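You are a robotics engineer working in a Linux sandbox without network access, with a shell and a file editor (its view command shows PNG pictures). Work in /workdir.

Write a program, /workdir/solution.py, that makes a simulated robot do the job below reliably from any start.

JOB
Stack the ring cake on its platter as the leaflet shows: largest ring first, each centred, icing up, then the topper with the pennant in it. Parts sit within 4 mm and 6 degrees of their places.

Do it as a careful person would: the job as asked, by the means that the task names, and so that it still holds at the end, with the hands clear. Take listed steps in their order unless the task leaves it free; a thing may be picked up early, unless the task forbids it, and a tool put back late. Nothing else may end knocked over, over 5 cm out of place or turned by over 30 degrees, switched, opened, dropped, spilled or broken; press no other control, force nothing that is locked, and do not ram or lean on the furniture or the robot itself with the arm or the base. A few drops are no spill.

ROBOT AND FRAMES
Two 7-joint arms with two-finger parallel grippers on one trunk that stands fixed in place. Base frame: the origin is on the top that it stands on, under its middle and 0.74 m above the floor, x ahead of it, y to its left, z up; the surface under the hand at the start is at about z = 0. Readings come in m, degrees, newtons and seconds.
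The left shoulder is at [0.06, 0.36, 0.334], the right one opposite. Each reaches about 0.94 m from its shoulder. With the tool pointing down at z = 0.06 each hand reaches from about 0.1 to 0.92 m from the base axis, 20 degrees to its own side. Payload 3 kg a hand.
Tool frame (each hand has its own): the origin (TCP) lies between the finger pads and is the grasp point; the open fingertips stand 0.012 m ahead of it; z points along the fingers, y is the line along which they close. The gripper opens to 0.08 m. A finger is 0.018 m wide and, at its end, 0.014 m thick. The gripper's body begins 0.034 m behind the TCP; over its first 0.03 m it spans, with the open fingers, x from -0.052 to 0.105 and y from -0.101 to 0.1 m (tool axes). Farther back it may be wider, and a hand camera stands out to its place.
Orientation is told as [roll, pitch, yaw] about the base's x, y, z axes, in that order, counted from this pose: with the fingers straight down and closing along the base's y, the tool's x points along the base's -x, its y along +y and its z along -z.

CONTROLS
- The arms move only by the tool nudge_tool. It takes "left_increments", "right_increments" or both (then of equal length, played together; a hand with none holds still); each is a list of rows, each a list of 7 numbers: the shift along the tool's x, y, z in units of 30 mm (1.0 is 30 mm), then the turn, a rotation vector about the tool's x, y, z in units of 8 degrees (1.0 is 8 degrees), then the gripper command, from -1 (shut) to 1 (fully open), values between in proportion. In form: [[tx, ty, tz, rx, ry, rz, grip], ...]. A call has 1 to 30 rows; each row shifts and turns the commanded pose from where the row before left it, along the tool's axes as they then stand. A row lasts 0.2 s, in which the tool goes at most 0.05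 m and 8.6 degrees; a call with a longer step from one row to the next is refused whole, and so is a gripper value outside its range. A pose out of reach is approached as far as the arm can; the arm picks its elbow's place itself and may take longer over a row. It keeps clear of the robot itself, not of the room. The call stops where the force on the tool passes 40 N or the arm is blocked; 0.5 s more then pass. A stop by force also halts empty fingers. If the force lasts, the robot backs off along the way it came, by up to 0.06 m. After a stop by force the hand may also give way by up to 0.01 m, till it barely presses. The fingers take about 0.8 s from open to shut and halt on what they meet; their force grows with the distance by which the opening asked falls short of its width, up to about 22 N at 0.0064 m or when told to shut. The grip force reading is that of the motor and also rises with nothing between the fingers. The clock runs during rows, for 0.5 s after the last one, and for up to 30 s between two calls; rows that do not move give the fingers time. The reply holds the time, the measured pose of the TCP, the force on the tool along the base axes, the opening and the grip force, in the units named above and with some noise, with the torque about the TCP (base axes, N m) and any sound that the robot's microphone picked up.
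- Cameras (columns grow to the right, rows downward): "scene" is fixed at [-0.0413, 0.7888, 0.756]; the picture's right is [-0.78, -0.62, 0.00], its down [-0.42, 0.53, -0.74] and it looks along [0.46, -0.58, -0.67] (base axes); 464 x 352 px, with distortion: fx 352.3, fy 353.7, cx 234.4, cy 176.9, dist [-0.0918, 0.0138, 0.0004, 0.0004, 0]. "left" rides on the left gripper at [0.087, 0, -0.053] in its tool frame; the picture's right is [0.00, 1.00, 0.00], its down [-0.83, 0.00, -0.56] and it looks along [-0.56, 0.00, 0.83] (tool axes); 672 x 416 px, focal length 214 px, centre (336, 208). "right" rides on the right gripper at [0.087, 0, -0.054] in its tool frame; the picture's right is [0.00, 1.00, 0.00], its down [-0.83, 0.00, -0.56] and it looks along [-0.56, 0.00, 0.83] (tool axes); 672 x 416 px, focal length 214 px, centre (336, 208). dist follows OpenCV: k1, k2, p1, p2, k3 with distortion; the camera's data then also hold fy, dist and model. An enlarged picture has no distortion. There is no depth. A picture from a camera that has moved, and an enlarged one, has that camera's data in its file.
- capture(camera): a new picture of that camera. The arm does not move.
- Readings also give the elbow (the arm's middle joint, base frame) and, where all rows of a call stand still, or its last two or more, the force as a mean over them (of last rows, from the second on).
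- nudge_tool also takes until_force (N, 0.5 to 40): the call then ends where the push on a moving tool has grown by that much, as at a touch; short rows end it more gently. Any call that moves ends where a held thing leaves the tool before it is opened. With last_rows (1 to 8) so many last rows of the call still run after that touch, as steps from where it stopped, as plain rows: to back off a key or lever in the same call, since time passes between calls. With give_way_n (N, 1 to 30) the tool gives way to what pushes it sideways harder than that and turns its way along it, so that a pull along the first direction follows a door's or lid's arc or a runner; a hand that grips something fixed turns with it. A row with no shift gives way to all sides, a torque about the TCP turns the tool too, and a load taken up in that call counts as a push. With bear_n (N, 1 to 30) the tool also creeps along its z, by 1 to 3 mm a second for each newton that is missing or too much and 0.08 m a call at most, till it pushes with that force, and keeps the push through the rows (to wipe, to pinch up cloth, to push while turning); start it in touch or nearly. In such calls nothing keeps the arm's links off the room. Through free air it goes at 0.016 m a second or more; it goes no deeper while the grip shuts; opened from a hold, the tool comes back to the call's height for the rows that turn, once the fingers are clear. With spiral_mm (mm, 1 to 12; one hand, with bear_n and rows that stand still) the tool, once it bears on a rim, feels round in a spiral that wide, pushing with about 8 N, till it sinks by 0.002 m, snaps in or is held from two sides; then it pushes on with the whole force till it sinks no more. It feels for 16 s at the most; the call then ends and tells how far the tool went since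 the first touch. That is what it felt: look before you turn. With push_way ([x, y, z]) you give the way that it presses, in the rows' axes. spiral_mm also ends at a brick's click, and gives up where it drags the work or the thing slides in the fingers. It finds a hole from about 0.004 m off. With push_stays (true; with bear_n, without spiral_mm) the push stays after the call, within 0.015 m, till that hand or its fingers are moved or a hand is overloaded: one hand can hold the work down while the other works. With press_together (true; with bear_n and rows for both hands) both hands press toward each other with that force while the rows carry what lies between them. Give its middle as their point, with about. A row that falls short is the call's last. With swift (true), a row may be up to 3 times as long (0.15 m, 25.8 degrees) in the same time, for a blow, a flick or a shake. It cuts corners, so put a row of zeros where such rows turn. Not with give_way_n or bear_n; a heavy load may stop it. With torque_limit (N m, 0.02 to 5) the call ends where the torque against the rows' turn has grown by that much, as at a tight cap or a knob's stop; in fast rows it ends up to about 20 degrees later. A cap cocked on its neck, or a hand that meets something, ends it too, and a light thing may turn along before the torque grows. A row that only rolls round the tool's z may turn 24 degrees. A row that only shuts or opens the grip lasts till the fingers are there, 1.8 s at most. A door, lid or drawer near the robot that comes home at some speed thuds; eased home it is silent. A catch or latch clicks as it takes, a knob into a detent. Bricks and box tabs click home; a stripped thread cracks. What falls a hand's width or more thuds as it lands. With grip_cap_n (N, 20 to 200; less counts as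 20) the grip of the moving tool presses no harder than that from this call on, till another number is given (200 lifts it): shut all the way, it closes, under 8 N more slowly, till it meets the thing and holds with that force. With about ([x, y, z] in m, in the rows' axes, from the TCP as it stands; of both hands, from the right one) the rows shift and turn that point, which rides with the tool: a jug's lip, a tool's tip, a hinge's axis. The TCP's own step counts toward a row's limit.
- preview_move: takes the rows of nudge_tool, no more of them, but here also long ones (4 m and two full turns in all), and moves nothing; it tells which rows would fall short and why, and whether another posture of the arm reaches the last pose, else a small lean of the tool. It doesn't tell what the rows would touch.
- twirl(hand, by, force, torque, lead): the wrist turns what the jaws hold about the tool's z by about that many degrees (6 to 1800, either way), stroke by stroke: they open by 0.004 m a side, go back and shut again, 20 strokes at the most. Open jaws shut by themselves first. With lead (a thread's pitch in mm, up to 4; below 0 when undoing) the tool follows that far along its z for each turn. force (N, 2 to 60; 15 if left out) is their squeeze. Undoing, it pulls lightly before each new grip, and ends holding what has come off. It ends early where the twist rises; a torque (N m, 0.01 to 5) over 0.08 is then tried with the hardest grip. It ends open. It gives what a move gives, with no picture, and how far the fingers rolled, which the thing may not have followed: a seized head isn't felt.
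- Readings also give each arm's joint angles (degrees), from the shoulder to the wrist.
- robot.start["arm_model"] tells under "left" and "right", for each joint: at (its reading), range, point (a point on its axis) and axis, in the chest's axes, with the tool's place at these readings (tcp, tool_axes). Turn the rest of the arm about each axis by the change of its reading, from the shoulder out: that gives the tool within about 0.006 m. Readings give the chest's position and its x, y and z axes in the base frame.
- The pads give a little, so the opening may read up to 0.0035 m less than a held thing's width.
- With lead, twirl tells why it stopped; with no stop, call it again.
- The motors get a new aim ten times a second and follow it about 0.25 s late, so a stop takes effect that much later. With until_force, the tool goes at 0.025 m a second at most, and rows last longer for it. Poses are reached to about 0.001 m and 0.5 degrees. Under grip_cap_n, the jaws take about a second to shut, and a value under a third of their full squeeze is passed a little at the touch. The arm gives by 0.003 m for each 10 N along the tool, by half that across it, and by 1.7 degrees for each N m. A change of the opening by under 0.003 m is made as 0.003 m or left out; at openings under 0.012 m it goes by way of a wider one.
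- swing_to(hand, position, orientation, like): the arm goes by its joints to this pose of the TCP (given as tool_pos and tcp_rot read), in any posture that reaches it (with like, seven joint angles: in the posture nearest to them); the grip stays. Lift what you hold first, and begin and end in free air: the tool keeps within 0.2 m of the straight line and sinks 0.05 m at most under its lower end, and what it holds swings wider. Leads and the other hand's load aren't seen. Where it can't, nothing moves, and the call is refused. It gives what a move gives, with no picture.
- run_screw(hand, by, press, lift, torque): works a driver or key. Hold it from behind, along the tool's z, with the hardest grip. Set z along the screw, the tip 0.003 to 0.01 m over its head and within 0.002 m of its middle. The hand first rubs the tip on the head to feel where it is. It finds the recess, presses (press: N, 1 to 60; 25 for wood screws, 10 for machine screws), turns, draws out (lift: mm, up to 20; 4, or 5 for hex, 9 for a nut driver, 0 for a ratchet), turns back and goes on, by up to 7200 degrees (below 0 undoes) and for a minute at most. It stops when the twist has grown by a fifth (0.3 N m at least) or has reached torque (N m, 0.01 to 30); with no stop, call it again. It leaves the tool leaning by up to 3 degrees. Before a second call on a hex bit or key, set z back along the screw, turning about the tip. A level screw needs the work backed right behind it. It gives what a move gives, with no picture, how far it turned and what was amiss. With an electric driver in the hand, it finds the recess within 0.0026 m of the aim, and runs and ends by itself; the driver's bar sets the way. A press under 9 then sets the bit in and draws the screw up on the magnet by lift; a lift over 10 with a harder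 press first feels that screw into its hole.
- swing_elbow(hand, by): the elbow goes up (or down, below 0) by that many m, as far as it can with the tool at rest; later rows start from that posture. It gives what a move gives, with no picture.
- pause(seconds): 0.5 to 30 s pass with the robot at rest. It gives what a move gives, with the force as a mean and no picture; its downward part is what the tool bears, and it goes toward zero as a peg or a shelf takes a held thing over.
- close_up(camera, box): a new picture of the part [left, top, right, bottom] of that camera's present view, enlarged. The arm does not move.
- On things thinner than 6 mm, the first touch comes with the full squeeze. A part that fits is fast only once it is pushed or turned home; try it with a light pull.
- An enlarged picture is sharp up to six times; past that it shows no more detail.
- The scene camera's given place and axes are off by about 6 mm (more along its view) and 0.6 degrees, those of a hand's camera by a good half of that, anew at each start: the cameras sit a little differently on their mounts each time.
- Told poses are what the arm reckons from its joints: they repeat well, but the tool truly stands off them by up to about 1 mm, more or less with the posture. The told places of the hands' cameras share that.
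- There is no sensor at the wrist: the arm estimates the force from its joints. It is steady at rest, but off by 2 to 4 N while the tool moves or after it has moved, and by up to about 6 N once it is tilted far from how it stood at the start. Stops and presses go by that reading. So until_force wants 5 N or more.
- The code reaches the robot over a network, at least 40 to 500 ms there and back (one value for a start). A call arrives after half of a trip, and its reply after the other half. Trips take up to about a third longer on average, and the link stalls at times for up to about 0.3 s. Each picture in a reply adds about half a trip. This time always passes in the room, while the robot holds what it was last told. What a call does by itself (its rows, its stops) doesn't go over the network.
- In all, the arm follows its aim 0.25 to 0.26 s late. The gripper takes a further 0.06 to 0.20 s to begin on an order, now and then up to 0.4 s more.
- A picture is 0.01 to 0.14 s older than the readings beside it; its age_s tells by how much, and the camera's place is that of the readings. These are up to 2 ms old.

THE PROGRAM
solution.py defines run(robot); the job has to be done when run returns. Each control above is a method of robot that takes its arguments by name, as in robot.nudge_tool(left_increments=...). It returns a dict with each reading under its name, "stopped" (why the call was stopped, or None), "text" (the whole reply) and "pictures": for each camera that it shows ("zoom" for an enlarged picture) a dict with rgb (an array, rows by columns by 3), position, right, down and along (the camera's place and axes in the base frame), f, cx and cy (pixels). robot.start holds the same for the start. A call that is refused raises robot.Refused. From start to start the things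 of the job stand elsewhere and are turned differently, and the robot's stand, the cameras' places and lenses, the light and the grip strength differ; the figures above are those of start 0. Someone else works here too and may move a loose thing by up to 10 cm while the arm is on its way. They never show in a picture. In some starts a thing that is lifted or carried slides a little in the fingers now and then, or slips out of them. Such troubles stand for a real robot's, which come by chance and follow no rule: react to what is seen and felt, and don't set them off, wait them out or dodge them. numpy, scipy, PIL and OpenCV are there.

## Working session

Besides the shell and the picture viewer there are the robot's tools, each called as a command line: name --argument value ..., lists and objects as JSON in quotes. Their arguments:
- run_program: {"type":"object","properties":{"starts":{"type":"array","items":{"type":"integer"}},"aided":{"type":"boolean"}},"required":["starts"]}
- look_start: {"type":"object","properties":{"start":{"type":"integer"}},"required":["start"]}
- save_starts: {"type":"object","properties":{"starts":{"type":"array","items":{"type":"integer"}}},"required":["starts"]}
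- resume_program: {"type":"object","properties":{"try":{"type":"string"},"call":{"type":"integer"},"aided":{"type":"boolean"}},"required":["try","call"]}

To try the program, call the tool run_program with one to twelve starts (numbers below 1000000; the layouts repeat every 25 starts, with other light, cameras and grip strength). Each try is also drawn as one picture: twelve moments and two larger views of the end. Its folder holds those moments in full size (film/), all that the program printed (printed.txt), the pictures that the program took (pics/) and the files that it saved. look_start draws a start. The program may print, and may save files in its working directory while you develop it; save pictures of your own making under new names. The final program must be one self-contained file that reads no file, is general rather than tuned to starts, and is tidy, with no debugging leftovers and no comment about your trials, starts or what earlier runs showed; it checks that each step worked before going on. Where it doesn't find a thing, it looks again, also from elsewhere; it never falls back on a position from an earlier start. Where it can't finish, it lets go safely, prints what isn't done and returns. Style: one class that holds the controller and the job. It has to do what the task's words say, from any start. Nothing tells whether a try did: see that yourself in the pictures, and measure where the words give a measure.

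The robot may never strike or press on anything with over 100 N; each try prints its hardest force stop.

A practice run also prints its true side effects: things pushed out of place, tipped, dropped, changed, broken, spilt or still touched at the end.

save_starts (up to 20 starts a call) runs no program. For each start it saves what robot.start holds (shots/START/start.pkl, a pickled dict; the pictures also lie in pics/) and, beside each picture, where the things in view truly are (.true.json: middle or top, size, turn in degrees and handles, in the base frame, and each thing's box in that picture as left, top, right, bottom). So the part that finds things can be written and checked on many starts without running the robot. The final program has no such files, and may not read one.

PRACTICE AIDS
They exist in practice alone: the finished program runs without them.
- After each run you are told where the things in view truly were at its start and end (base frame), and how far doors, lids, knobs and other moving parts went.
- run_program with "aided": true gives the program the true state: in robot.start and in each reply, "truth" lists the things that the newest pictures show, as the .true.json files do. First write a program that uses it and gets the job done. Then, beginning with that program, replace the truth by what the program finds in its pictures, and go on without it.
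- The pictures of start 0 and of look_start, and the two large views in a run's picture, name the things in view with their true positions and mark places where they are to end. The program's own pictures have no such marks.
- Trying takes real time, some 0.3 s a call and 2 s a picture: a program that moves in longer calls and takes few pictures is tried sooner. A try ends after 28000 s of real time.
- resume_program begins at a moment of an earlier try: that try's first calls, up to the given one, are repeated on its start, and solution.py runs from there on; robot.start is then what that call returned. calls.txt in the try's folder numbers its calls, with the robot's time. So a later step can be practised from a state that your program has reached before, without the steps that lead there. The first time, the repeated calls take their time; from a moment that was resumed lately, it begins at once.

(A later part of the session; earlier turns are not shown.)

View /workdir/m1.png

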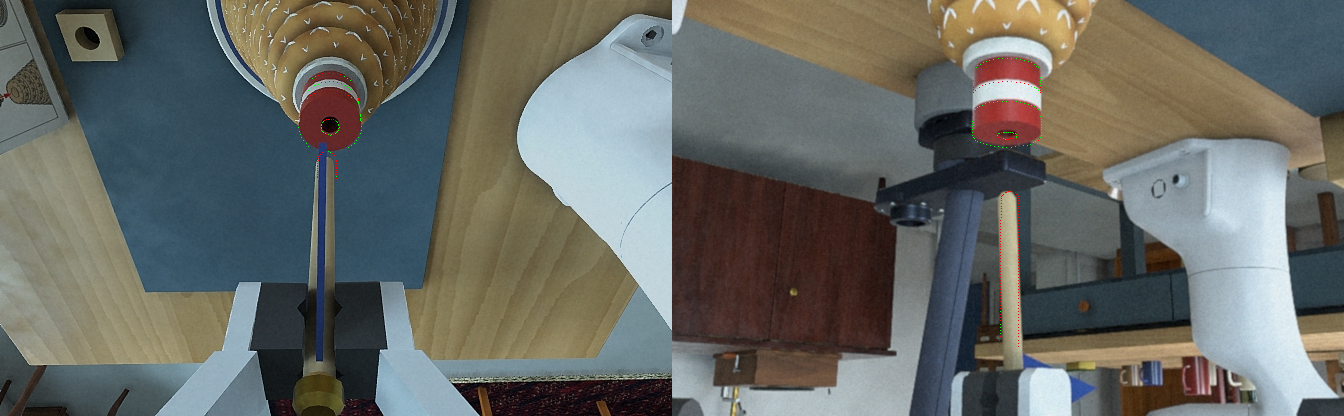

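```bash
cd /workdir; ls; wc -l job.py; sed -n 1,380p job.py
```

```text
__pycache__
aid1.py
an11.py
an12.py
calls.py
col.py
crop.py
d0.pkl
dev.py
dev0.py
dev_v1.py
e.py
ed.py
edit1.py
exp.py
exp2.py
exp3.py
exp4.py
fake.py
ik.py
job.py
job_old.py
job_v1.py
job_v2.py
job_v3.py
lay.py
m0.npy
m0.png
m1.png
meas.py
meas2.py
mon.py
mont.py
off.py
pics
pv.py
rel.py
rep.sh
runs
shots
slips.py
slots
solution.py
solution_fallback.py
start0
stub.py
stub_resume.py
t1.py
t10.py
t11.py
t12.py
t13.py
t14.py
t15.py
t16.py
t17.py
t18.py
t19.py
t2.py
t20.py
t21.py
t22.py
t23.py
t3.py
t4.py
t5.py
t6.py
t7.py
t8.py
t9.py
vis.py
vw.py
1131 job.py
"""Stacks a ring cake on its platter and crowns it with the topper and the pennant."""
from itertools import product
from types import SimpleNamespace

import cv2
import numpy as np
from scipy.spatial.transform import Rotation

UP = np.array([0.0, 0.0, 1.0])
FINGERS_DOWN = np.diag([-1.0, 1.0, -1.0])
HANDS = ("right", "left")
SIDE = {"right": -1, "left": 1}
OTHER = {"right": "left", "left": "right"}
CAMERA = np.array([0.087, 0.0, -0.053])
SWING_HEIGHT = 0.32
OVER_CAKE = 0.06

BOARD_HEIGHT = 0.005
RINGS = tuple(range(150, 40, -10))
PARTS = (*RINGS, "topper", "pennant")
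WIDEST_ACROSS = 70
WIDEST_STAGGERED = 80
RING_HEIGHT = 0.013
RING_WALL = 0.0168
PLATTER_HEIGHT = 0.020
TOPPER_HEIGHT = 0.031
PEG_LENGTH = 0.010
SOCKET_DEPTH = 0.026
TIP_AHEAD = 0.012
FINGER_HALF = 0.009
FINGER_THICK = 0.01345
TOPPER_RADIUS = 0.0119
FLANGE_RADIUS = 0.016
STICK_RADIUS = 0.003
KNOB = np.array([0.0, 0.0, 0.082])
FLAG_TIP = np.array([0.0, -0.041, 0.0645])

# Colour contrasts, as weights on the logarithms of red, green and blue.
WARM = np.array([1.0, 0.0, -1.0])
RED = np.array([1.0, -1.0, 0.0])
BLUE = np.array([0.0, 1.0, -1.0])
LIGHT = np.full(3, 1 / 3)
ANY = np.zeros(3)


def frame(position, rotation=None):
    pose = np.eye(4)
    pose[:3, 3] = position
    if rotation is not None:
        pose[:3, :3] = rotation
    return pose


def turn(vector):
    return Rotation.from_rotvec(vector).as_matrix()


def facing(yaw, pitch=0.0):
    return Rotation.from_euler("yz", [pitch, yaw], degrees=True).as_matrix() @ FINGERS_DOWN


def raised(pose, height):
    return frame(height * UP) @ pose


def upright(pose):
    """Tells whether a thing stands, rather than lies."""
    return pose[2, 2] > 0.8


def sideways(pose):
    """Tells whether a hand's fingers point to the side, rather than down."""
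    return pose[2, 2] > -0.7


def between(before, after):
    """The shift and the rotation vector that lead from one pose to another, in the axes of the first."""
    change = np.linalg.inv(before) @ after
    return change[:3, 3], Rotation.from_matrix(change[:3, :3]).as_rotvec()


def waypoints(path, step):
    """Fills a path with poses that are one row's shift and turn apart at the most."""
    poses = path[:1]
    for before, after in zip(path, path[1:]):
        shift, spin = between(before, after)
        count = int(np.ceil(max(np.linalg.norm(shift) / step, np.degrees(np.linalg.norm(spin)) / 8.3) - 1e-6))
        poses += [before @ frame(part * shift, turn(part * spin)) for part in np.linspace(0, 1, count + 1)[1:]]
    return poses


def place_points(pose, points):
    return points @ pose[:3, :3].T + pose[:3, 3]


def circle(radius, height, count):
    angle = np.linspace(0, 2 * np.pi, count, endpoint=False)
    return np.c_[radius * np.cos(angle), radius * np.sin(angle), np.full(count, height)]


def unit(vectors):
    return vectors / np.maximum(np.linalg.norm(vectors, axis=-1, keepdims=True), 1e-12)


def longest_run(flags):
    """The first and last index of the longest stretch of true values."""
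    changes = np.flatnonzero(np.diff(np.r_[0, flags, 0, 1, 0].astype(int))).reshape(-1, 2)
    return changes[np.diff(changes).argmax()] - [0, 1]


def rim_edge(eye, radius, height, count, side=0):
    """A level circle seen from `eye`: its points and outward normals; with `side`, its near (1) or far (-1) part."""
    points = circle(radius, height, count)
    facing_eye = np.sum(unit(points - height * UP) * unit(eye - points), axis=1)
    points = points[{0: facing_eye < 2, 1: facing_eye > 0.25, -1: facing_eye < -0.02}[side]]
    return points, unit(np.cross(points - eye, np.cross(UP, points)))


def side_edges(eye, radius, heights):
    """The two sides of an upright cylinder seen from `eye`."""
    toward, distance = unit(eye * [1, 1, 0]), np.hypot(*eye[:2])
    if distance < 3 * radius:
        return np.zeros((0, 3)), np.zeros((0, 3))
    aside = np.cross(UP, toward) * np.sqrt(1 - (radius / distance) ** 2)
    normals = np.repeat(toward * radius / distance + [aside, -aside], len(heights), axis=0)
    return radius * normals + np.outer(np.tile(heights, 2), UP), normals


def foot_edge(eye, radius):
    """The rounded lower end of an upright stick seen from `eye`."""
    ray = unit(radius * UP - eye)
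    across = unit(np.cross(ray, UP))
    normals = circle(1, 0, 32)[:, :2] @ [across, np.cross(ray, across)]
    normals = normals[normals[:, 2] < -0.05]
    return radius * (UP + normals), normals


def flag_edges(eye):
    """The two free sides of the pennant's flag seen from `eye`."""
    roots = np.repeat([[0, -0.003, 0.052], [0, -0.003, 0.0775]], 30, axis=0)
    points = roots + np.tile(np.linspace(0.1, 0.85, 30), 2)[:, None] * (FLAG_TIP - roots)
    normals = unit(np.cross(points - eye, FLAG_TIP - roots))
    return points, normals * np.sign(normals[:, 2:] * (roots - FLAG_TIP)[:, 2:])


def ring_edges(eye, size):
    """The inner and outer outline of a ring, whose wall is a rectangle with rounded corners in section."""
    middle = size / 2000 - RING_WALL / 2
    outward = np.tile(circle(1, 0, max(48, size * 2 // 3)), (2, 1))
    sight = np.c_[outward @ eye - middle, np.full(len(outward), eye[2] - RING_HEIGHT / 2)]
    sides, spread = np.repeat([1, -1], len(outward) // 2), np.pi / 2
    for _ in range(3):
        angle = np.arctan2(sight[:, 1], sight[:, 0]) + sides * spread
        normal = np.c_[np.cos(angle), np.sin(angle)]
        corner = np.where(normal[:, 1:] > 0, 0.0055, 0.004)
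        section = np.sign(normal) * ([RING_WALL / 2 - 0.0002, RING_HEIGHT / 2] - corner) + corner * normal
        spread = np.arccos(np.minimum(np.sum(section * normal, axis=1) / np.linalg.norm(sight, axis=1), 1))
    section += [middle, RING_HEIGHT / 2]
    return section[:, :1] * outward + section[:, 1:] * UP, normal[:, :1] * outward + normal[:, 1:] * UP


def fences(board):
    """Points that mark off the leaflet behind the board and the trug, with what is in it, at the board's right end."""
    (near, right), (far, left) = board
    leaflet = [[far + 0.013 + z / 2, (left + right) / 2 + y, z, 0]
               for y in np.arange(-0.225, 0.23, 0.015) for z in np.arange(0, 0.27, 0.015)]
    trug = [[x, right - out, z, 0] for x in np.arange(near - 0.015, far + 0.03, 0.015)
            for out, z in ((0.01, 0.02), (0.01, 0.035), (0.01, 0.05), (0.01, 0.065), (0.03, 0.07), (0.06, 0.08), (0.09, 0.085))]
    return np.array(leaflet + trug)


class RingCake:
    def __init__(self, robot):
        self.robot = robot
        self.readings = robot.start
        chest = np.array(robot.start["chest position"])
        self.shoulder = {h: chest + robot.start["arm_model"][h]["point"][0] for h in HANDS}
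        self.aim = {h: self.tool(h) for h in HANDS}
        self.opening = {h: 0.08 for h in HANDS}
        self.held = {h: None for h in HANDS}
        self.working = set(HANDS)
        self.hand = HANDS[0]
        self.things = {}
        self.fixtures = np.zeros((0, 4))
        self.board = None
        self.area = None
        self.stack = []
        self.home = {}
        self.upset = False
        self.mount = {h: np.eye(4) for h in HANDS}
        self.camera = {h: self.view(h, robot.start["pictures"][h]) for h in HANDS}

    # ------------------------------------------------------------------ controller

    def tool(self, hand):
        rotation = Rotation.from_euler("xyz", self.readings[hand + "_tcp_rot"], degrees=True)
        return frame(self.readings[hand + "_tool_pos"], rotation.as_matrix() @ FINGERS_DOWN)

    def nudge(self, hand, rows, **options):
        self.readings = self.robot.nudge_tool(**{hand + "_increments": rows}, **options)
        return self.readings["stopped"]

    def move(self, hand, path, step=0.04, settle=1, **options):
        """Moves a hand through a list of poses. Fails if it meets something, falls short or loses its load."""
        for _ in range(12):
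            poses = waypoints([self.aim[hand], *path], step)
            poses += poses[-1:] * settle
            rows = [np.r_[shift / 0.03, np.degrees(spin) / 8, self.opening[hand] / 0.04 - 1].tolist()
                    for shift, spin in map(between, poses, poses[1:31])]
            stopped = self.nudge(hand, rows, **options) if rows else None
            self.aim[hand], path = poses[len(rows)], poses[len(rows) + 1:]
            if stopped or np.linalg.norm((self.tool(hand) - self.aim[hand])[:3, 3]) > 0.004:
                self.aim[hand] = self.tool(hand)
                if "left the tool" not in str(stopped) or not self.feels_hold(hand):
                    return False
                nearest = np.linalg.norm((poses - self.aim[hand]) * [0.3, 0.3, 0.3, 1], axis=(1, 2)).argmin()
                path = poses[nearest + 1:] or poses[-1:]
            elif not path:
                return True
        return False

    def set_opening(self, hand, width):
        self.opening[hand] = width
        if self.nudge(hand, [[0.0] * 6 + [float(width / 0.04 - 1)]] * 2):
            self.aim[hand] = self.tool(hand)
        return self.readings[hand + "_gripper_width"], self.readings[hand + "_gripper_force"]

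    def feels_hold(self, hand):
        """Tells whether something keeps the fingers from closing or from spreading."""
        for _ in range(3):
            width, force = self.readings[hand + "_gripper_width"], self.readings[hand + "_gripper_force"]
            if (force > 0.35 and width > 0.004) or self.opening[hand] - width > 0.0006:
                return True
            self.readings = self.robot.pause(seconds=0.5)
        return False

    def posture(self, hand, pose):
        """How far the wrist is from the shoulder, across the tool and in all, and the angle of the last joint."""
        axis = pose[:3, 2]
        flange = pose[:3, 3] - 0.207 * axis - self.shoulder[hand]
        outward = pose[:3, :3].T @ flange
        across = np.hypot(*outward[:2]) - 0.088
        roll = (SIDE[hand] * np.degrees(np.arctan2(-outward[1], -outward[0])) + 225) % 360 - 225
        return across, np.hypot(across, outward[2]), roll

    def ease(self, hand, pose):
        """Rates how well an arm reaches a pose: 1 with room to spare, below 0 not at all."""
        if sideways(pose):
            outward = (pose[:3, 3] - self.shoulder[hand]) * [1, 1, 0]
            aligned = unit(pose[:3, 2] * [1, 1, 0]) @ unit(turn(-0.9 * SIDE[hand] * UP) @ outward)
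            return min((aligned - 0.95) / 0.05, (np.linalg.norm(outward) - 0.5) / 0.05, -2 * pose[2, 0])
        across, span, roll = self.posture(hand, pose)
        apart = np.hypot(*(pose[:3, 3] - 0.207 * pose[:3, 2] - self.shoulder[OTHER[hand]])[:2])
        near = min(across - 0.195, span - 0.222, apart - 0.235) / 0.03
        return min(near, (0.709 - span) / 0.06, (roll + 180) / 70, (95 - roll) / 50, 1.0)

    # ------------------------------------------------------------------ room

    def shape(self, name):
        if name in RINGS:
            parts = [(circle(name / 2000 - RING_WALL / 2, RING_HEIGHT / 2, name // 3), RING_WALL / 2)]
        elif name == "platter":
            parts = [(circle(radius, -0.01, count), 0.01) for radius, count in ((0.08, 60), (0.05, 20), (0.02, 8))]
        elif name == "topper":
            parts = [(circle(0.011, 0.003, 10), 0.005), (np.outer([0.001, 0.012, 0.022], UP), 0.012)]
        else:
            flag = [[0, -out, z] for z in (0.058, 0.065, 0.072) for out in np.arange(0.006, 0.04, 0.006)]
            parts = [(np.outer(np.arange(0.004, 0.082, 0.004), UP), 0.0045), (np.array(flag), 0.004)]
        return np.vstack([np.c_[points, np.full(len(points), radius)] for points, radius in parts])

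    def obstacles(self, *ignored):
        balls = [self.fixtures]
        for name, pose in self.things.items():
            if name not in ignored:
                shape = self.shape(name)
                balls.append(np.c_[place_points(pose, shape[:, :3]), shape[:, 3]])
        return np.vstack(balls)

    def hand_boxes(self, opening, load=None):
        spans = [(-0.02, 0.02, -0.102, 0.102, -0.11, -0.034), (-0.055, 0.03, -0.018, 0.018, -0.11, -0.05),
                 (0.02, 0.118, -0.016, 0.016, -0.1, -0.048), (-0.05, 0.05, -0.05, 0.093, -0.3, -0.11)]
        for side in (1, -1):
            for half, thick, back, front in ((0.009, 0.014, -0.008, TIP_AHEAD), (0.0105, 0.021, -0.02, -0.008),
                                             (0.0105, 0.026, -0.034, -0.02)):
                spans.append((-half, half, *sorted((side * opening / 2, side * (opening / 2 + thick))), back, front))
        spans = np.array(spans)
        centres, halves = (spans[:, ::2] + spans[:, 1::2]) / 2, (spans[:, 1::2] - spans[:, ::2]) / 2
        if load:
            shape = self.shape(load[0])[::2]
            centres = np.vstack([centres, place_points(load[1], shape[:, :3])])
            halves = np.vstack([halves, 0.8 * np.repeat(shape[:, 3:], 3, axis=1)])
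        return centres, halves

    def clearance(self, pose, boxes, balls):
        local = (balls[:, :3] - pose[:3, 3]) @ pose[:3, :3]
        near = (np.abs(local[:, :2]).max(1) < 0.18) & (local[:, 2] < 0.14)
        outside = np.abs(local[near, None] - boxes[0]) - boxes[1]
        gaps = np.linalg.norm(np.maximum(outside, 0), axis=2) + np.minimum(outside.max(2), 0) - balls[near, 3:]
        return gaps.min(initial=0.05)

    def travel(self, hand, goal):
        """Brings a hand to a pose, once the other one is out of the way."""
        if OTHER[hand] in self.working and not self.park(OTHER[hand]):
            return False
        self.working.add(hand)
        self.hand = hand
        return self.swing(hand, goal)

    def swing(self, hand, goal):
        """Brings a hand to a pose by its joints, high above everything."""
        start, above = (raised(pose, max(0, SWING_HEIGHT + 0.1 * sideways(pose) - pose[2, 3]))
                        for pose in (self.aim[hand], goal))
        self.move(hand, [start], step=0.048, settle=0)
        if self.aim[hand][2, 3] < start[2, 3] - 0.04:
            return False
        flange = above[:3, 3] - 0.207 * above[:3, 2] - self.shoulder[hand]
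        wrist = (100, 60, -140) if sideways(goal) else (0, 60, self.posture(hand, above)[2])
        like = np.r_[-SIDE[hand] * np.degrees(np.arctan2(flange[1], flange[0])), 0, 0, 120, wrist]
        angles = Rotation.from_matrix(above[:3, :3] @ FINGERS_DOWN).as_euler("xyz", degrees=True)
        try:
            self.readings = self.robot.swing_to(hand=hand, position=above[:3, 3].tolist(),
                                                orientation=angles.tolist(), like=like.tolist())
        except self.robot.Refused:
            return not sideways(goal) and self.cross(hand, goal)
        self.aim[hand] = self.tool(hand) if self.readings["stopped"] else above
        return not self.readings["stopped"] and self.move(hand, [goal], step=0.048)

    def cross(self, hand, goal):
        start, load, base = self.aim[hand], self.held[hand], self.shoulder[hand]
        ends = np.array([start[:3, 3], goal[:3, 3]]) - base
        swing = np.radians(SIDE[hand] * (self.posture(hand, goal)[2] - self.posture(hand, start)[2]))
        swing += np.diff(np.arctan2(ends[:, 1], ends[:, 0]))[0]
        lean = Rotation.from_matrix((turn(swing * UP) @ start[:3, :3]).T @ goal[:3, :3]).as_rotvec()
        step = 0.028 if load else 0.04
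        count = int(max(np.linalg.norm((ends[1] - ends[0])[:2]) / step,
                        np.degrees(np.hypot(swing, np.linalg.norm(lean))) / 7.5)) + 1
        nearest = min(0.34, *np.hypot(ends[:, 0], ends[:, 1]))
        boxes = self.hand_boxes(self.opening[hand], load)
        balls = self.obstacles(load and load[0])
        margin, floor = (0.016, 0.028) if load else (0.025, 0.05)
        path = []
        for part in np.linspace(0, 1, count + 1):
            point = ends[0] + part * (ends[1] - ends[0])
            point[:2] *= max(1, nearest / np.hypot(*point[:2]))
            pose = frame(base + point, turn(part * swing * UP) @ start[:3, :3] @ turn(part * lean))
            if load:
                pose[2, 3] = min(start[2, 3], goal[2, 3])
            lowest = (place_points(pose, boxes[0])[:, 2] - boxes[1] @ np.abs(pose[2, :3])).min()
            pose[2, 3] += max(0, BOARD_HEIGHT + floor - lowest)
            while self.clearance(pose, boxes, balls) < margin and pose[2, 3] < 0.4:
                pose[2, 3] += 0.005
            path.append(pose)
        heights = np.array([pose[2, 3] for pose in path])
        heights = np.max([heights, np.r_[heights[1:], 0], np.r_[0, heights[:-1]]], axis=0)
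        heights = np.minimum(np.maximum.accumulate(heights), np.maximum.accumulate(heights[::-1])[::-1])
        for pose, height in zip(path, heights):
            pose[2, 3] = height
        return self.move(hand, path + [goal], step=0.04 if load else 0.048)

    def park(self, hand):
        """Puts a hand out of the way, beside its shoulder."""
        parked = self.swing(hand, frame(self.shoulder[hand] + [0.13, 0.35 * SIDE[hand], 0.02], facing(30 * SIDE[hand])))
        if parked:
            self.working.discard(hand)
        return parked

    def look_down(self, hand, spot, height):
        """Brings a camera, that of `hand` if it can, over a spot, facing down, and takes a picture."""
        balls = self.obstacles()
        for hand in (hand, OTHER[hand]):
            boxes, roll = self.hand_boxes(self.opening[hand]), self.posture(hand, self.aim[hand])[2]
            poses = [frame(np.r_[spot[:2], height] - facing(yaw, 20) @ CAMERA, facing(yaw, 20)) for yaw in range(0, 360, 15)]
            poses = [pose for pose in poses if self.ease(hand, pose) > 0 and self.clearance(pose, boxes, balls) > 0.025]
            poses.sort(key=lambda pose: abs(self.posture(hand, pose)[2] - roll) / 180 - self.ease(hand, pose))
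            if poses and not self.held[hand] and self.travel(hand, poses[0]):
                return self.look(hand)
        return None

    # ------------------------------------------------------------------ vision
```

```bash
cd /workdir; sed -n 380,760p job.py
```

```text
    def view(self, hand, picture):
        axes = Rotation.from_matrix(np.c_[picture["right"], picture["down"], picture["along"]]).as_matrix()
        return SimpleNamespace(hand=hand, tool=self.tool(hand), opening=self.readings[hand + "_gripper_width"],
                               eye=frame(picture["position"], axes) @ self.mount[hand],
                               f=picture["f"], centre=np.array([picture["cx"], picture["cy"]]) - 0.5,
                               colour=np.log(np.asarray(picture["rgb"], np.float32) + 8))

    def look(self, hand, point=None, zoom=1.0):
        """Takes a picture with a hand's camera, enlarged round a point if one is given."""
        if point is None:
            return self.view(hand, self.robot.capture(camera=hand)["pictures"][hand])
        camera = self.camera[hand]
        size = np.array(camera.colour.shape[1::-1])
        pixel = self.project(camera, place_points(camera.tool @ np.linalg.inv(self.tool(hand)), point))
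        half = size / zoom / 2
        pixel = np.clip(np.nan_to_num(pixel), half, size - half)
        box = [*(pixel - half).tolist(), *(pixel + half).tolist()]
        return self.view(hand, self.robot.close_up(camera=hand, box=box)["pictures"]["zoom"])

    def project(self, view, points):
        local = (points - view.eye[:3, 3]) @ view.eye[:3, :3]
        return view.centre + view.f * local[..., :2] / np.where(local[..., 2:] > 0.02, local[..., 2:], np.nan)

    def sample(self, view, points):
        """The colours seen at a table of points; NaN outside the picture."""
        if not points.size:
            return points
        pixels = np.nan_to_num(self.project(view, points), nan=-9).clip(-9, 9000).astype(np.float32)
        return cv2.remap(view.colour, pixels, None, cv2.INTER_LINEAR, borderValue=(np.nan,) * 3)

    def outline(self, name, pose, eye):
        """A thing's edges seen from `eye`, in its own frame: points, normals, and the contrast that falls across."""
        eye = place_points(np.linalg.inv(pose), eye)
        if name in self.stack and name in RINGS:
            points, normals = ring_edges(eye, name)
            inner = np.hypot(points[:, 0], points[:, 1]) < name / 2000 - RING_WALL / 2
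            parts = [(points[inner], normals[inner], WARM if name > 130 else LIGHT)]
        elif name in RINGS:
            parts = [(*ring_edges(eye, name), WARM)]
        elif name == "platter":
            parts = [(*rim_edge(eye, 0.0795, 0, 120), LIGHT), (*rim_edge(eye, 0.083, 0, 120), -LIGHT)]
        elif name == "topper":
            side = -1 if eye[2] > TOPPER_HEIGHT else 1
            parts = [(*rim_edge(eye, TOPPER_RADIUS, TOPPER_HEIGHT, 48, side), -side * RED),
                     (*rim_edge(eye, TOPPER_RADIUS, 0.0231, 48, 1), RED),
                     (*rim_edge(eye, TOPPER_RADIUS, 0.0159, 48, 1), -RED),
                     (*rim_edge(eye, TOPPER_RADIUS, 0.0071, 48, 1), RED),
                     (*side_edges(eye, TOPPER_RADIUS, np.r_[0.009:0.0151:0.001, 0.024:0.0301:0.001]), RED)]
            if unit(eye - TOPPER_HEIGHT * UP)[2] > 0.2:
                parts.append((*rim_edge(eye, 0.00345, TOPPER_HEIGHT, 32), -LIGHT))
            if unit(eye)[2] < -0.8:
                parts = [(*rim_edge(eye, FLANGE_RADIUS, 0, 48), -LIGHT)]
        else:
            grips = [np.linalg.inv(load[1])[2, 3] for load in self.held.values() if load and load[0] == name]
            bare = grips or not upright(pose)
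            top = 0.014 if grips and unit(eye[:2])[1] < -0.9 else min([0.071, *grips]) - 0.019
            parts = [(*side_edges(eye, STICK_RADIUS, np.arange(0.003 if bare else 0.029, top, 0.001)), ANY),
                     (*side_edges(eye, 0.0045, KNOB[2] + np.linspace(-0.001, 0.001, 5)), WARM)]
            if bare:
                parts.append((*foot_edge(eye, STICK_RADIUS), ANY))
            if bare and not grips:
                parts.append((*flag_edges(eye), -BLUE))
        return [np.vstack([np.broadcast_to(part[column], part[0].shape) for part in parts]) for column in range(3)]

    def hidden(self, view, points, balls):
        """Tells which points lie behind one of the balls or behind a finger of the hand that looks."""
        rays = points - view.eye[:3, 3]
        length = np.linalg.norm(rays, axis=1, keepdims=True)
        centres = balls[:, :3] - view.eye[:3, 3]
        along = rays / length @ centres.T
        behind = (np.sum(centres ** 2, axis=1) - along ** 2 < balls[:, 3] ** 2) & (along < length - balls[:, 3])
        centres, halves = (part[4:] for part in self.hand_boxes(view.opening))
        centres = centres - place_points(np.linalg.inv(view.tool), view.eye[:3, 3])
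        rays = (rays @ view.tool[:3, :3])[:, None] + 1e-9
        middle, half = centres / rays, np.abs(halves / rays)
        return behind.any(1) | ((middle - half).max(2) < np.minimum((middle + half).min(2), 1)).any(1)

    def edges(self, view, name, pose, reach, balls):
        """Searches across a thing's expected outline.

        Returns the outline's visible points, their normals, the offsets of the edges found (NaN where
        there is none) and the size of a pixel there.
        """
        points, normals, contrast = self.outline(name, pose, view.eye[:3, 3])
        points, normals = place_points(pose, points), normals @ pose[:3, :3].T
        pixel = 1e-4 / np.linalg.norm(self.project(view, points + 1e-4 * normals) - self.project(view, points), axis=1)
        step = np.maximum(np.nan_to_num(pixel) / 2, reach / 16)
        ticks = np.arange(-21, 22)
        colours = self.sample(view, points[:, None] + (step[:, None] * ticks)[..., None] * normals[:, None])
        visible = np.isfinite(colours[:, 16:27]).all((1, 2)) & ~self.hidden(view, points, balls)
        points, normals, contrast, pixel, step, colours = (
            array[visible] for array in (points, normals, contrast, pixel, step, colours))
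        inside = (colours[:, :-10] + colours[:, 2:-8]) / 2
        change = np.nan_to_num(inside - (colours[:, 8:-2] + colours[:, 10:]) / 2)
        signed = contrast.any(1, keepdims=True)
        strength = np.where(signed, np.einsum("pkc,pc->pk", change, contrast), np.linalg.norm(change, axis=2))
        if name in RINGS or name == "pennant":
            strength *= ((inside @ WARM > 0.3) & (inside @ RED < 0.6)) | (contrast @ BLUE < 0)[:, None]
        distance = np.abs(ticks[5:-5]) * step[:, None] / np.maximum(reach, 2 * pixel)[:, None]
        best = np.argmax(strength * (1 - 0.3 * distance ** 2) * (distance <= 1), axis=1)
        rows = np.arange(len(best))
        window = np.exp(np.nan_to_num(colours[rows[:, None], best[:, None] + np.arange(11)]))
        fall = -np.diff(np.einsum("pkc,pc->pk", window, np.where(signed, contrast, change[rows, best])), axis=1)
        fall = np.maximum(fall - 0.4 * fall.max(1, keepdims=True), 0) + 1e-9
        offsets = (ticks[best] + fall @ np.arange(0.5, 10) / fall.sum(1)) * step
        return points, normals, np.where(strength[rows, best] > 0.25, offsets, np.nan), pixel

    def fit(self, views, guesses, reach=0.01, camera_error=(0.0005, 0.002)):
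        """Refines the poses of things, and of the cameras on their mounts, by the edges in the views.

        `guesses` gives each thing's pose and its spread (level, height, tilt). Returns the poses, the
        share of each outline that was found, and the corrections of the two cameras.
        """
        spread = [[level, level, height, tilt, tilt, tilt] for _, (level, height, tilt) in guesses.values()]
        spread = np.r_[np.ravel(spread), np.tile(np.repeat(camera_error, 3), 2)]
        state, poses, share = np.zeros(len(spread)), {}, {}
        for reach in (reach, reach, reach / 2, 0.003, 0.002, 0.001, None):
            steps = [frame(part[:3], turn(part[3:])) for part in state.reshape(-1, 6)]
            for (name, (pose, _)), change in zip(guesses.items(), state.reshape(-1, 6)):
                poses[name] = frame(pose[:3, 3] + change[:3], turn(pose[:3, :3] @ change[3:]) @ pose[:3, :3])
            if reach is None:
                return poses, share, dict(zip(HANDS, steps[-2:]))
            slopes, misses, tolerances = [], [], []
            for index, name in enumerate(guesses):
                balls, found = self.screens(name, poses), []
                for view in views:
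                    camera = len(guesses) + HANDS.index(view.hand)
                    eye = view.eye @ steps[camera]
                    points, normals, offsets, pixel = self.edges(SimpleNamespace(**{**vars(view), "eye": eye}),
                                                                 name, poses[name], reach, balls)
                    found.append(np.abs(offsets) < np.maximum(pixel, 0.0008))
                    slope = np.zeros((len(points), len(steps), 2, 3))
                    slope[:, index] = np.stack([normals, np.cross(points - poses[name][:3, 3], normals) @ poses[name][:3, :3]], axis=1)
                    slope[:, camera] = -np.stack([normals, np.cross(points - eye[:3, 3], normals)], axis=1) @ eye[:3, :3]
                    noise, seen = np.hypot(pixel, 0.0004), np.isfinite(offsets)
                    slopes.append((slope.reshape(-1, len(spread)) * spread / noise[:, None])[seen])
                    misses.append((offsets / noise)[seen])
                    tolerances.append((np.maximum(reach / 4, pixel / 2) / noise)[seen])
                found = np.concatenate(found)
                share[name] = found.sum() / max(len(found), 30)
            slopes, misses, tolerances = np.vstack(slopes), np.concatenate(misses), np.concatenate(tolerances)
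            change = np.zeros(len(spread))
            for _ in range(5):
                weighted = slopes.T / (1 + ((misses - slopes @ change) / tolerances) ** 2)
                change = np.linalg.solve(weighted @ slopes + np.eye(len(spread)),
                                         weighted @ misses - state / np.maximum(spread, 1e-12))
            state += change * spread

    def screens(self, name, poses):
        """The balls that may hide a part of the thing."""
        shapes = [np.zeros((0, 4))]
        on_top = name in self.stack or any(load and load[0] == name for load in self.held.values())
        for other, pose in {**self.things, **poses}.items():
            if other not in (name, "platter") and not (on_top and other in self.stack):
                shape = self.shape(other)
                shapes.append(np.c_[place_points(pose, shape[:, :3]), shape[:, 3]])
        return np.vstack(shapes)

    def probes(self, name, stance):
        """Pairs of points in a thing's frame, and the contrast that is expected from the first to the second."""
        if name in RINGS:
            middle = name / 2000 - RING_WALL / 2
            return [(circle(middle + side * 0.006, 0.008, 16), circle(middle + side * 0.0145, 0.008, 16), WARM / 0.8)
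                    for side in (1, -1)]
        if name == "platter":
            return [(circle(radius, 0, 32), circle(0.0812, 0, 32), LIGHT / 0.3) for radius in (0.076, 0.086)]
        if name == "topper" and upright(stance):
            return [(circle(0.006, 0.026, 12), circle(0.026, 0.026, 12), RED / 0.6)]
        if name == "topper" and stance[2, 2] < -0.8:
            flange = circle(0.012, 0, 12)
            return [(flange, 1.9 * flange, LIGHT / 0.8), (0.25 * flange - PEG_LENGTH * UP, flange, WARM / 0.3),
                    (flange, 1.9 * flange, WARM / 0.25)]
        if name == "topper":
            arc = circle(TOPPER_RADIUS, 0, 8)[3:6]
            low, white, high, flange = (arc + height * UP for height in (0.0115, 0.0195, 0.027, 0.003))
            return [(low, white, RED / 0.6), (high, white, RED / 0.6), (low, flange * [1.3, 1.3, 1], RED / 0.6),
                    (high[::2], high[::2] * [0, 2.4, 1], RED / 0.6), (flange * [1.3, 1.3, 1], low, LIGHT / 0.5)]
        flag = np.array([[0, -0.01, 0.059], [0, -0.01, 0.069], [0, -0.018, 0.064], [0, -0.028, 0.064]])
        pairs = [(np.outer([0.03, 0.037, 0.044, 0.05], UP), flag, WARM / 1.2), (np.tile(KNOB, (4, 1)), flag, WARM / 2)]
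        if upright(stance):
            return pairs + [(np.tile(KNOB, (6, 1)), circle(0.01, KNOB[2], 6), WARM / 0.6)]
        stick = np.outer([0.005, 0.018, 0.032, 0.046, 0.082], UP)
        aside = unit(np.cross(stance[2, :3], UP)) * 0.009
        around = np.array([[0, -0.024, 0.048], [0, -0.033, 0.054], [0, -0.033, 0.075], [0, -0.022, 0.081]])
        pairs += [(np.repeat(around, 3, axis=0), np.tile(flag[:3], (4, 1)), BLUE / 0.3)]
        return pairs + [(stick, stick + side * aside, WARM / 0.6) for side in (1, -1)]

    def ground(self, height):
        """A level grid of points, 2 mm apart, over the space ahead of the robot."""
        x, y = np.meshgrid(np.arange(0.08, 0.66, 0.002), np.arange(-0.5, 0.75, 0.002), indexing="ij")
        return np.stack([x, y, np.full_like(x, height)], axis=-1)

    def search(self, name, views, stances):
        """Slides a thing's probes over the board in each stance and returns the best pose with its score."""
        best, best_score, ground, area = None, 0.0, self.ground(0), self.area
        for other in set(RINGS) & set(self.things) - {name}:
            if name in RINGS and abs(other - name) < 35:
                area = area & (np.linalg.norm(ground[..., :2] - self.things[other][:2, 3], axis=2) > 0.015)
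        for view in views:
            plans = {}
            for stance in stances:
                score, count = 0, 0
                for first, second, contrast in self.probes(name, stance):
                    for pair in zip(place_points(stance, first), place_points(stance, second)):
                        values = []
                        for x, y, z in np.rint(np.array(pair) / 0.002).astype(int):
                            key = (z, *contrast)
                            if key not in plans:
                                plan = self.sample(view, self.ground(z * 0.002)) @ contrast.astype(np.float32)
                                plans[key] = np.pad(plan, 50, constant_values=np.nan)
                            values.append(plans[key][50 + x:x - 50, 50 + y:y - 50])
                        score, count = score + np.fmin(np.fmax(values[0] - values[1], 0), 1), count + 1
                score = cv2.GaussianBlur(score / count, (0, 0), 0.8) * area
                cell = np.unravel_index(score.argmax(), score.shape)
                if score[cell] > best_score:
                    best, best_score = frame(ground[cell]) @ stance, score[cell]
        return best, best_score

    # ------------------------------------------------------------------ finding

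    def find_board(self, views):
        """Finds the board as the large cool-coloured patch on the table."""
        ground = self.ground(BOARD_HEIGHT)
        warmth = np.nan_to_num(np.fmin.reduce([self.sample(view, ground) @ WARM for view in views]), nan=1)
        level = np.percentile(warmth, 15)
        rows = longest_run((warmth < level + 0.12).mean(1) > 0.12)
        columns = longest_run((warmth[rows[0]:rows[1] + 1] < level + 0.35).mean(0) > 0.15)
        if level > 0 or np.ptp(rows) < 120 or np.ptp(columns) < 350:
            return False
        self.board = ground[rows, columns, :2]
        self.area = np.all(np.abs(ground[..., :2] - self.board.mean(0)) < np.ptp(self.board, axis=0) / 2 + 0.02, axis=2)
        self.fixtures = fences(self.board)
        return True

    def stances(self, name):
        """The ways in which a thing may rest, each as a list of poses; the usual one comes first."""
        if name == "pennant":  # standing, lying on the board, lying along the platter's rim
            ways = [(-0.001, 0, [0], 30), (0.003, 89, [0, 180], 6), (0.023, 89, [35, 145], 6)]
        elif name == "topper":  # standing, lying, upside down
            ways = [(0.013, 0, [0], 360), (0.016, 99, [0], 12), (TOPPER_HEIGHT, 180, [0], 360)]
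        elif name == "platter":
            ways = [(PLATTER_HEIGHT, 0, [0], 360)]
        else:  # flat, leaning on something
            ways = [(0, 0, [0], 360), (0.01, 20, [0], 45)]
        return [[frame((BOARD_HEIGHT + height) * UP, Rotation.from_euler("zyz", [roll, tilt, heading], True).as_matrix())
                 for roll in rolls for heading in range(0, 360, step)] for height, tilt, rolls, step in ways]

    def spot(self, name, views, ways=None):
        """Searches the views for a thing, and notes the pose that explains its colours and its outline best."""
        best, best_score = None, 0
        for rank, stances in enumerate(ways or self.stances(name)):
            pose, score = self.search(name, views, stances)
            if score > 0.45:
                poses, share, _ = self.fit(views, {name: (pose, (0.005, 0.004, 0.2) if rank else (0.005, 0, 0))}, 0.004)
                score += share[name] - 0.08 * (rank > 0)
                if share[name] > 0.45 and score > best_score:
                    best, best_score = poses[name], score
        if best is not None:
            self.note(name, best)
        return best is not None

    def note(self, name, pose):
        """Notes where a thing is; what stands on the platter goes with it."""
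        if name == "platter" and self.stack:
            shift = frame(pose[:3, 3] - self.things[name][:3, 3])
            self.things.update({part: shift @ self.things[part] for part in self.stack})
        self.things[name] = pose
        self.home.setdefault(name, pose)

    def see(self, view, name, shifts=([0, 0, 0],)):
        """Tells whether a resting thing is about where it was, or at one of the shifts from there, and notes its place."""
        spread, reach = ((0.002, 0, 0.02), 0.003) if name == "pennant" else ((0.01, 0, 0), 0.01)
        if not upright(self.things[name]):
            spread, reach = (0.003, 0.0005, 0.04), 0.005
        fits = [self.fit([view], {name: (frame(shift) @ self.things[name], spread)}, reach) for shift in shifts]
        poses, share, _ = max(fits, key=lambda fit: fit[1][name])
        found = share[name] > (0.25 if name == "pennant" else 0.45)
        if found:
            self.note(name, poses[name])
        return found

    def find(self, name):
        """Looks for a thing from above: first where it was last, then all along the board."""
        spots = [self.things[name][:2, 3]] if name in self.things else []
        spots += [self.board.mean(0) + shift for shift in ((0, 0), (0, 0.28), (0, -0.28), (-0.08, 0.14), (-0.08, -0.14))]
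        for spot in spots:
            hand = "left" if spot[1] > 0.15 else "right"
            view = self.look_down(hand, spot, 0.36)
            if view and self.spot(name, [view]):
                if self.things[name][2, 2] > 0.99 and name != "pennant":
                    return True
                spot = self.things[name][:2, 3]
                views = [self.look_down(hand, spot + shift, 0.25) for shift in ((0.05, 0.07), (0.05, -0.07))]
                if self.spot(name, [view, *filter(None, views)]):
                    return True
        return False

    def survey(self):
        """Finds the board and the things on it, and calibrates the hands' cameras on the rings."""
        for x, pitch in ((0.42, 22), (0.38, 10), (0.46, 0)):
            views = [self.look(hand) for hand, y in (("right", -0.1), ("left", 0.34))
                     if self.travel(hand, frame([x, y, 0.28], facing(0, pitch)))]
            if self.find_board(views):
                break
        else:
            return False
        for name in (*RINGS, "platter", "topper", "pennant"):
            pose, score = self.search(name, views, self.stances(name)[0])
            if score > 0.45:
                self.things[name] = pose
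        for hand, y, yaw, pitch in (("left", 0.27, -110, 10), ("left", 0.17, 70, 0), ("right", -0.23, 110, 10), ("right", -0.03, -70, 0)):
            pose = frame([*(self.board.mean(0) + [0.04, y]), 0.16], facing(yaw, pitch))
            while self.clearance(pose, self.hand_boxes(self.opening[hand]), self.obstacles()) < 0.03:
                pose = raised(pose, 0.01)
            if self.travel(hand, pose):
                views.append(self.look(hand))
        rings = {name: (self.things[name], (0.01, 0.0002, 0)) for name in RINGS if name in self.things}
        if len(rings) < 3:
            return False
        self.mount = self.fit(views, rings, 0.012, camera_error=(0.004, 0.007))[2]
        for view in views:
            view.eye = view.eye @ self.mount[view.hand]
        self.find_board(views[:2])
        for name in (*RINGS, "platter", "topper", "pennant"):
            if not self.spot(name, views, self.stances(name)[:1]):
                self.things.pop(name, None)
        holders = [[*self.things[name][:2, 3], *size] for name, size in (("topper", (0.005, 0.024)), ("pennant", (0.01, 0.018)))
                   if name in self.things]
        self.fixtures = np.vstack([self.fixtures, *holders])
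        return "platter" in self.things or self.find("platter")

    # ------------------------------------------------------------------ planning

    def seat(self, name):
        """The pose in which a part is to end. Each ring is turned against the one below, so that it beds in calmly."""
        platter = self.things["platter"][:3, 3]
        if name in RINGS:
            level = RINGS.index(name)
            return frame(platter + level * RING_HEIGHT * UP, turn(np.radians(15) * level * UP))
        if name == "topper":
            return frame([*(self.things[RINGS[-1]][:2, 3] + platter[:2]) / 2, platter[2] + len(RINGS) * RING_HEIGHT])
        return frame(place_points(self.things["topper"], (TOPPER_HEIGHT - SOCKET_DEPTH) * UP))

    def off_centre(self, pose):
        """The distance of a pose from the platter's axis."""
        return np.hypot(*(pose - self.things["platter"])[:2, 3])

    def grip_plan(self, name):
        """Returns the opening to arrive with, the opening that holds, and the fingers' offset from the axis."""
        if name == "topper":
            return 0.042, 0.017, 0.0
        if name == "pennant":
            return 0.024, 0.0, 0.0
        if name <= WIDEST_ACROSS:
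            return min(0.08, name / 1000 + 0.018), name / 1000 - 0.005, 0.0
        hole = name / 2000 - RING_WALL
        reach = min(np.sqrt(hole ** 2 - FINGER_HALF ** 2), 0.0507)
        touch = 2 * (reach - FINGER_THICK)
        return touch - 0.013, touch + 0.0024, 1.05 * (np.sqrt(hole ** 2 - reach ** 2) - FINGER_HALF)

    def grasp(self, name, yaw, pitch):
        """The pose of the hand in the frame of the thing that it holds."""
        rotation, lean = facing(yaw, pitch), np.radians(pitch)
        if name in RINGS:
            back = TIP_AHEAD + (FINGER_HALF * np.sin(lean) - 0.0065) / np.cos(lean)
            return frame(0.008 * UP - back * rotation[:, 2] + self.grip_plan(name)[2] * facing(yaw)[:, 0], rotation)
        if abs(pitch) < 45:
            return frame((0.02 if name == "topper" else 0.071) * UP, rotation)
        height, back = (0.02, 0.006) if name == "topper" else (0.044, 0.01 + FINGER_HALF * np.cos(lean))
        return frame(height * UP - back * rotation[:, 2], rotation)

    def wide_enough(self, name, grip):
        """The opening with which to arrive for a grip; one that lies askew to the part needs more."""
        slant = abs(grip[2, 1])
        if name == "pennant":
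            return (0.024 + 0.014 * slant) / np.sqrt(1.001 - slant ** 2)
        return 0.056 if name == "topper" and slant > 0.1 else self.grip_plan(name)[0]

    def grip_choices(self, hand, name, pose, pitch):
        """The ways to hold a thing in a pose with level jaws: a score, the wrist's roll, the yaw and the hand's pose."""
```

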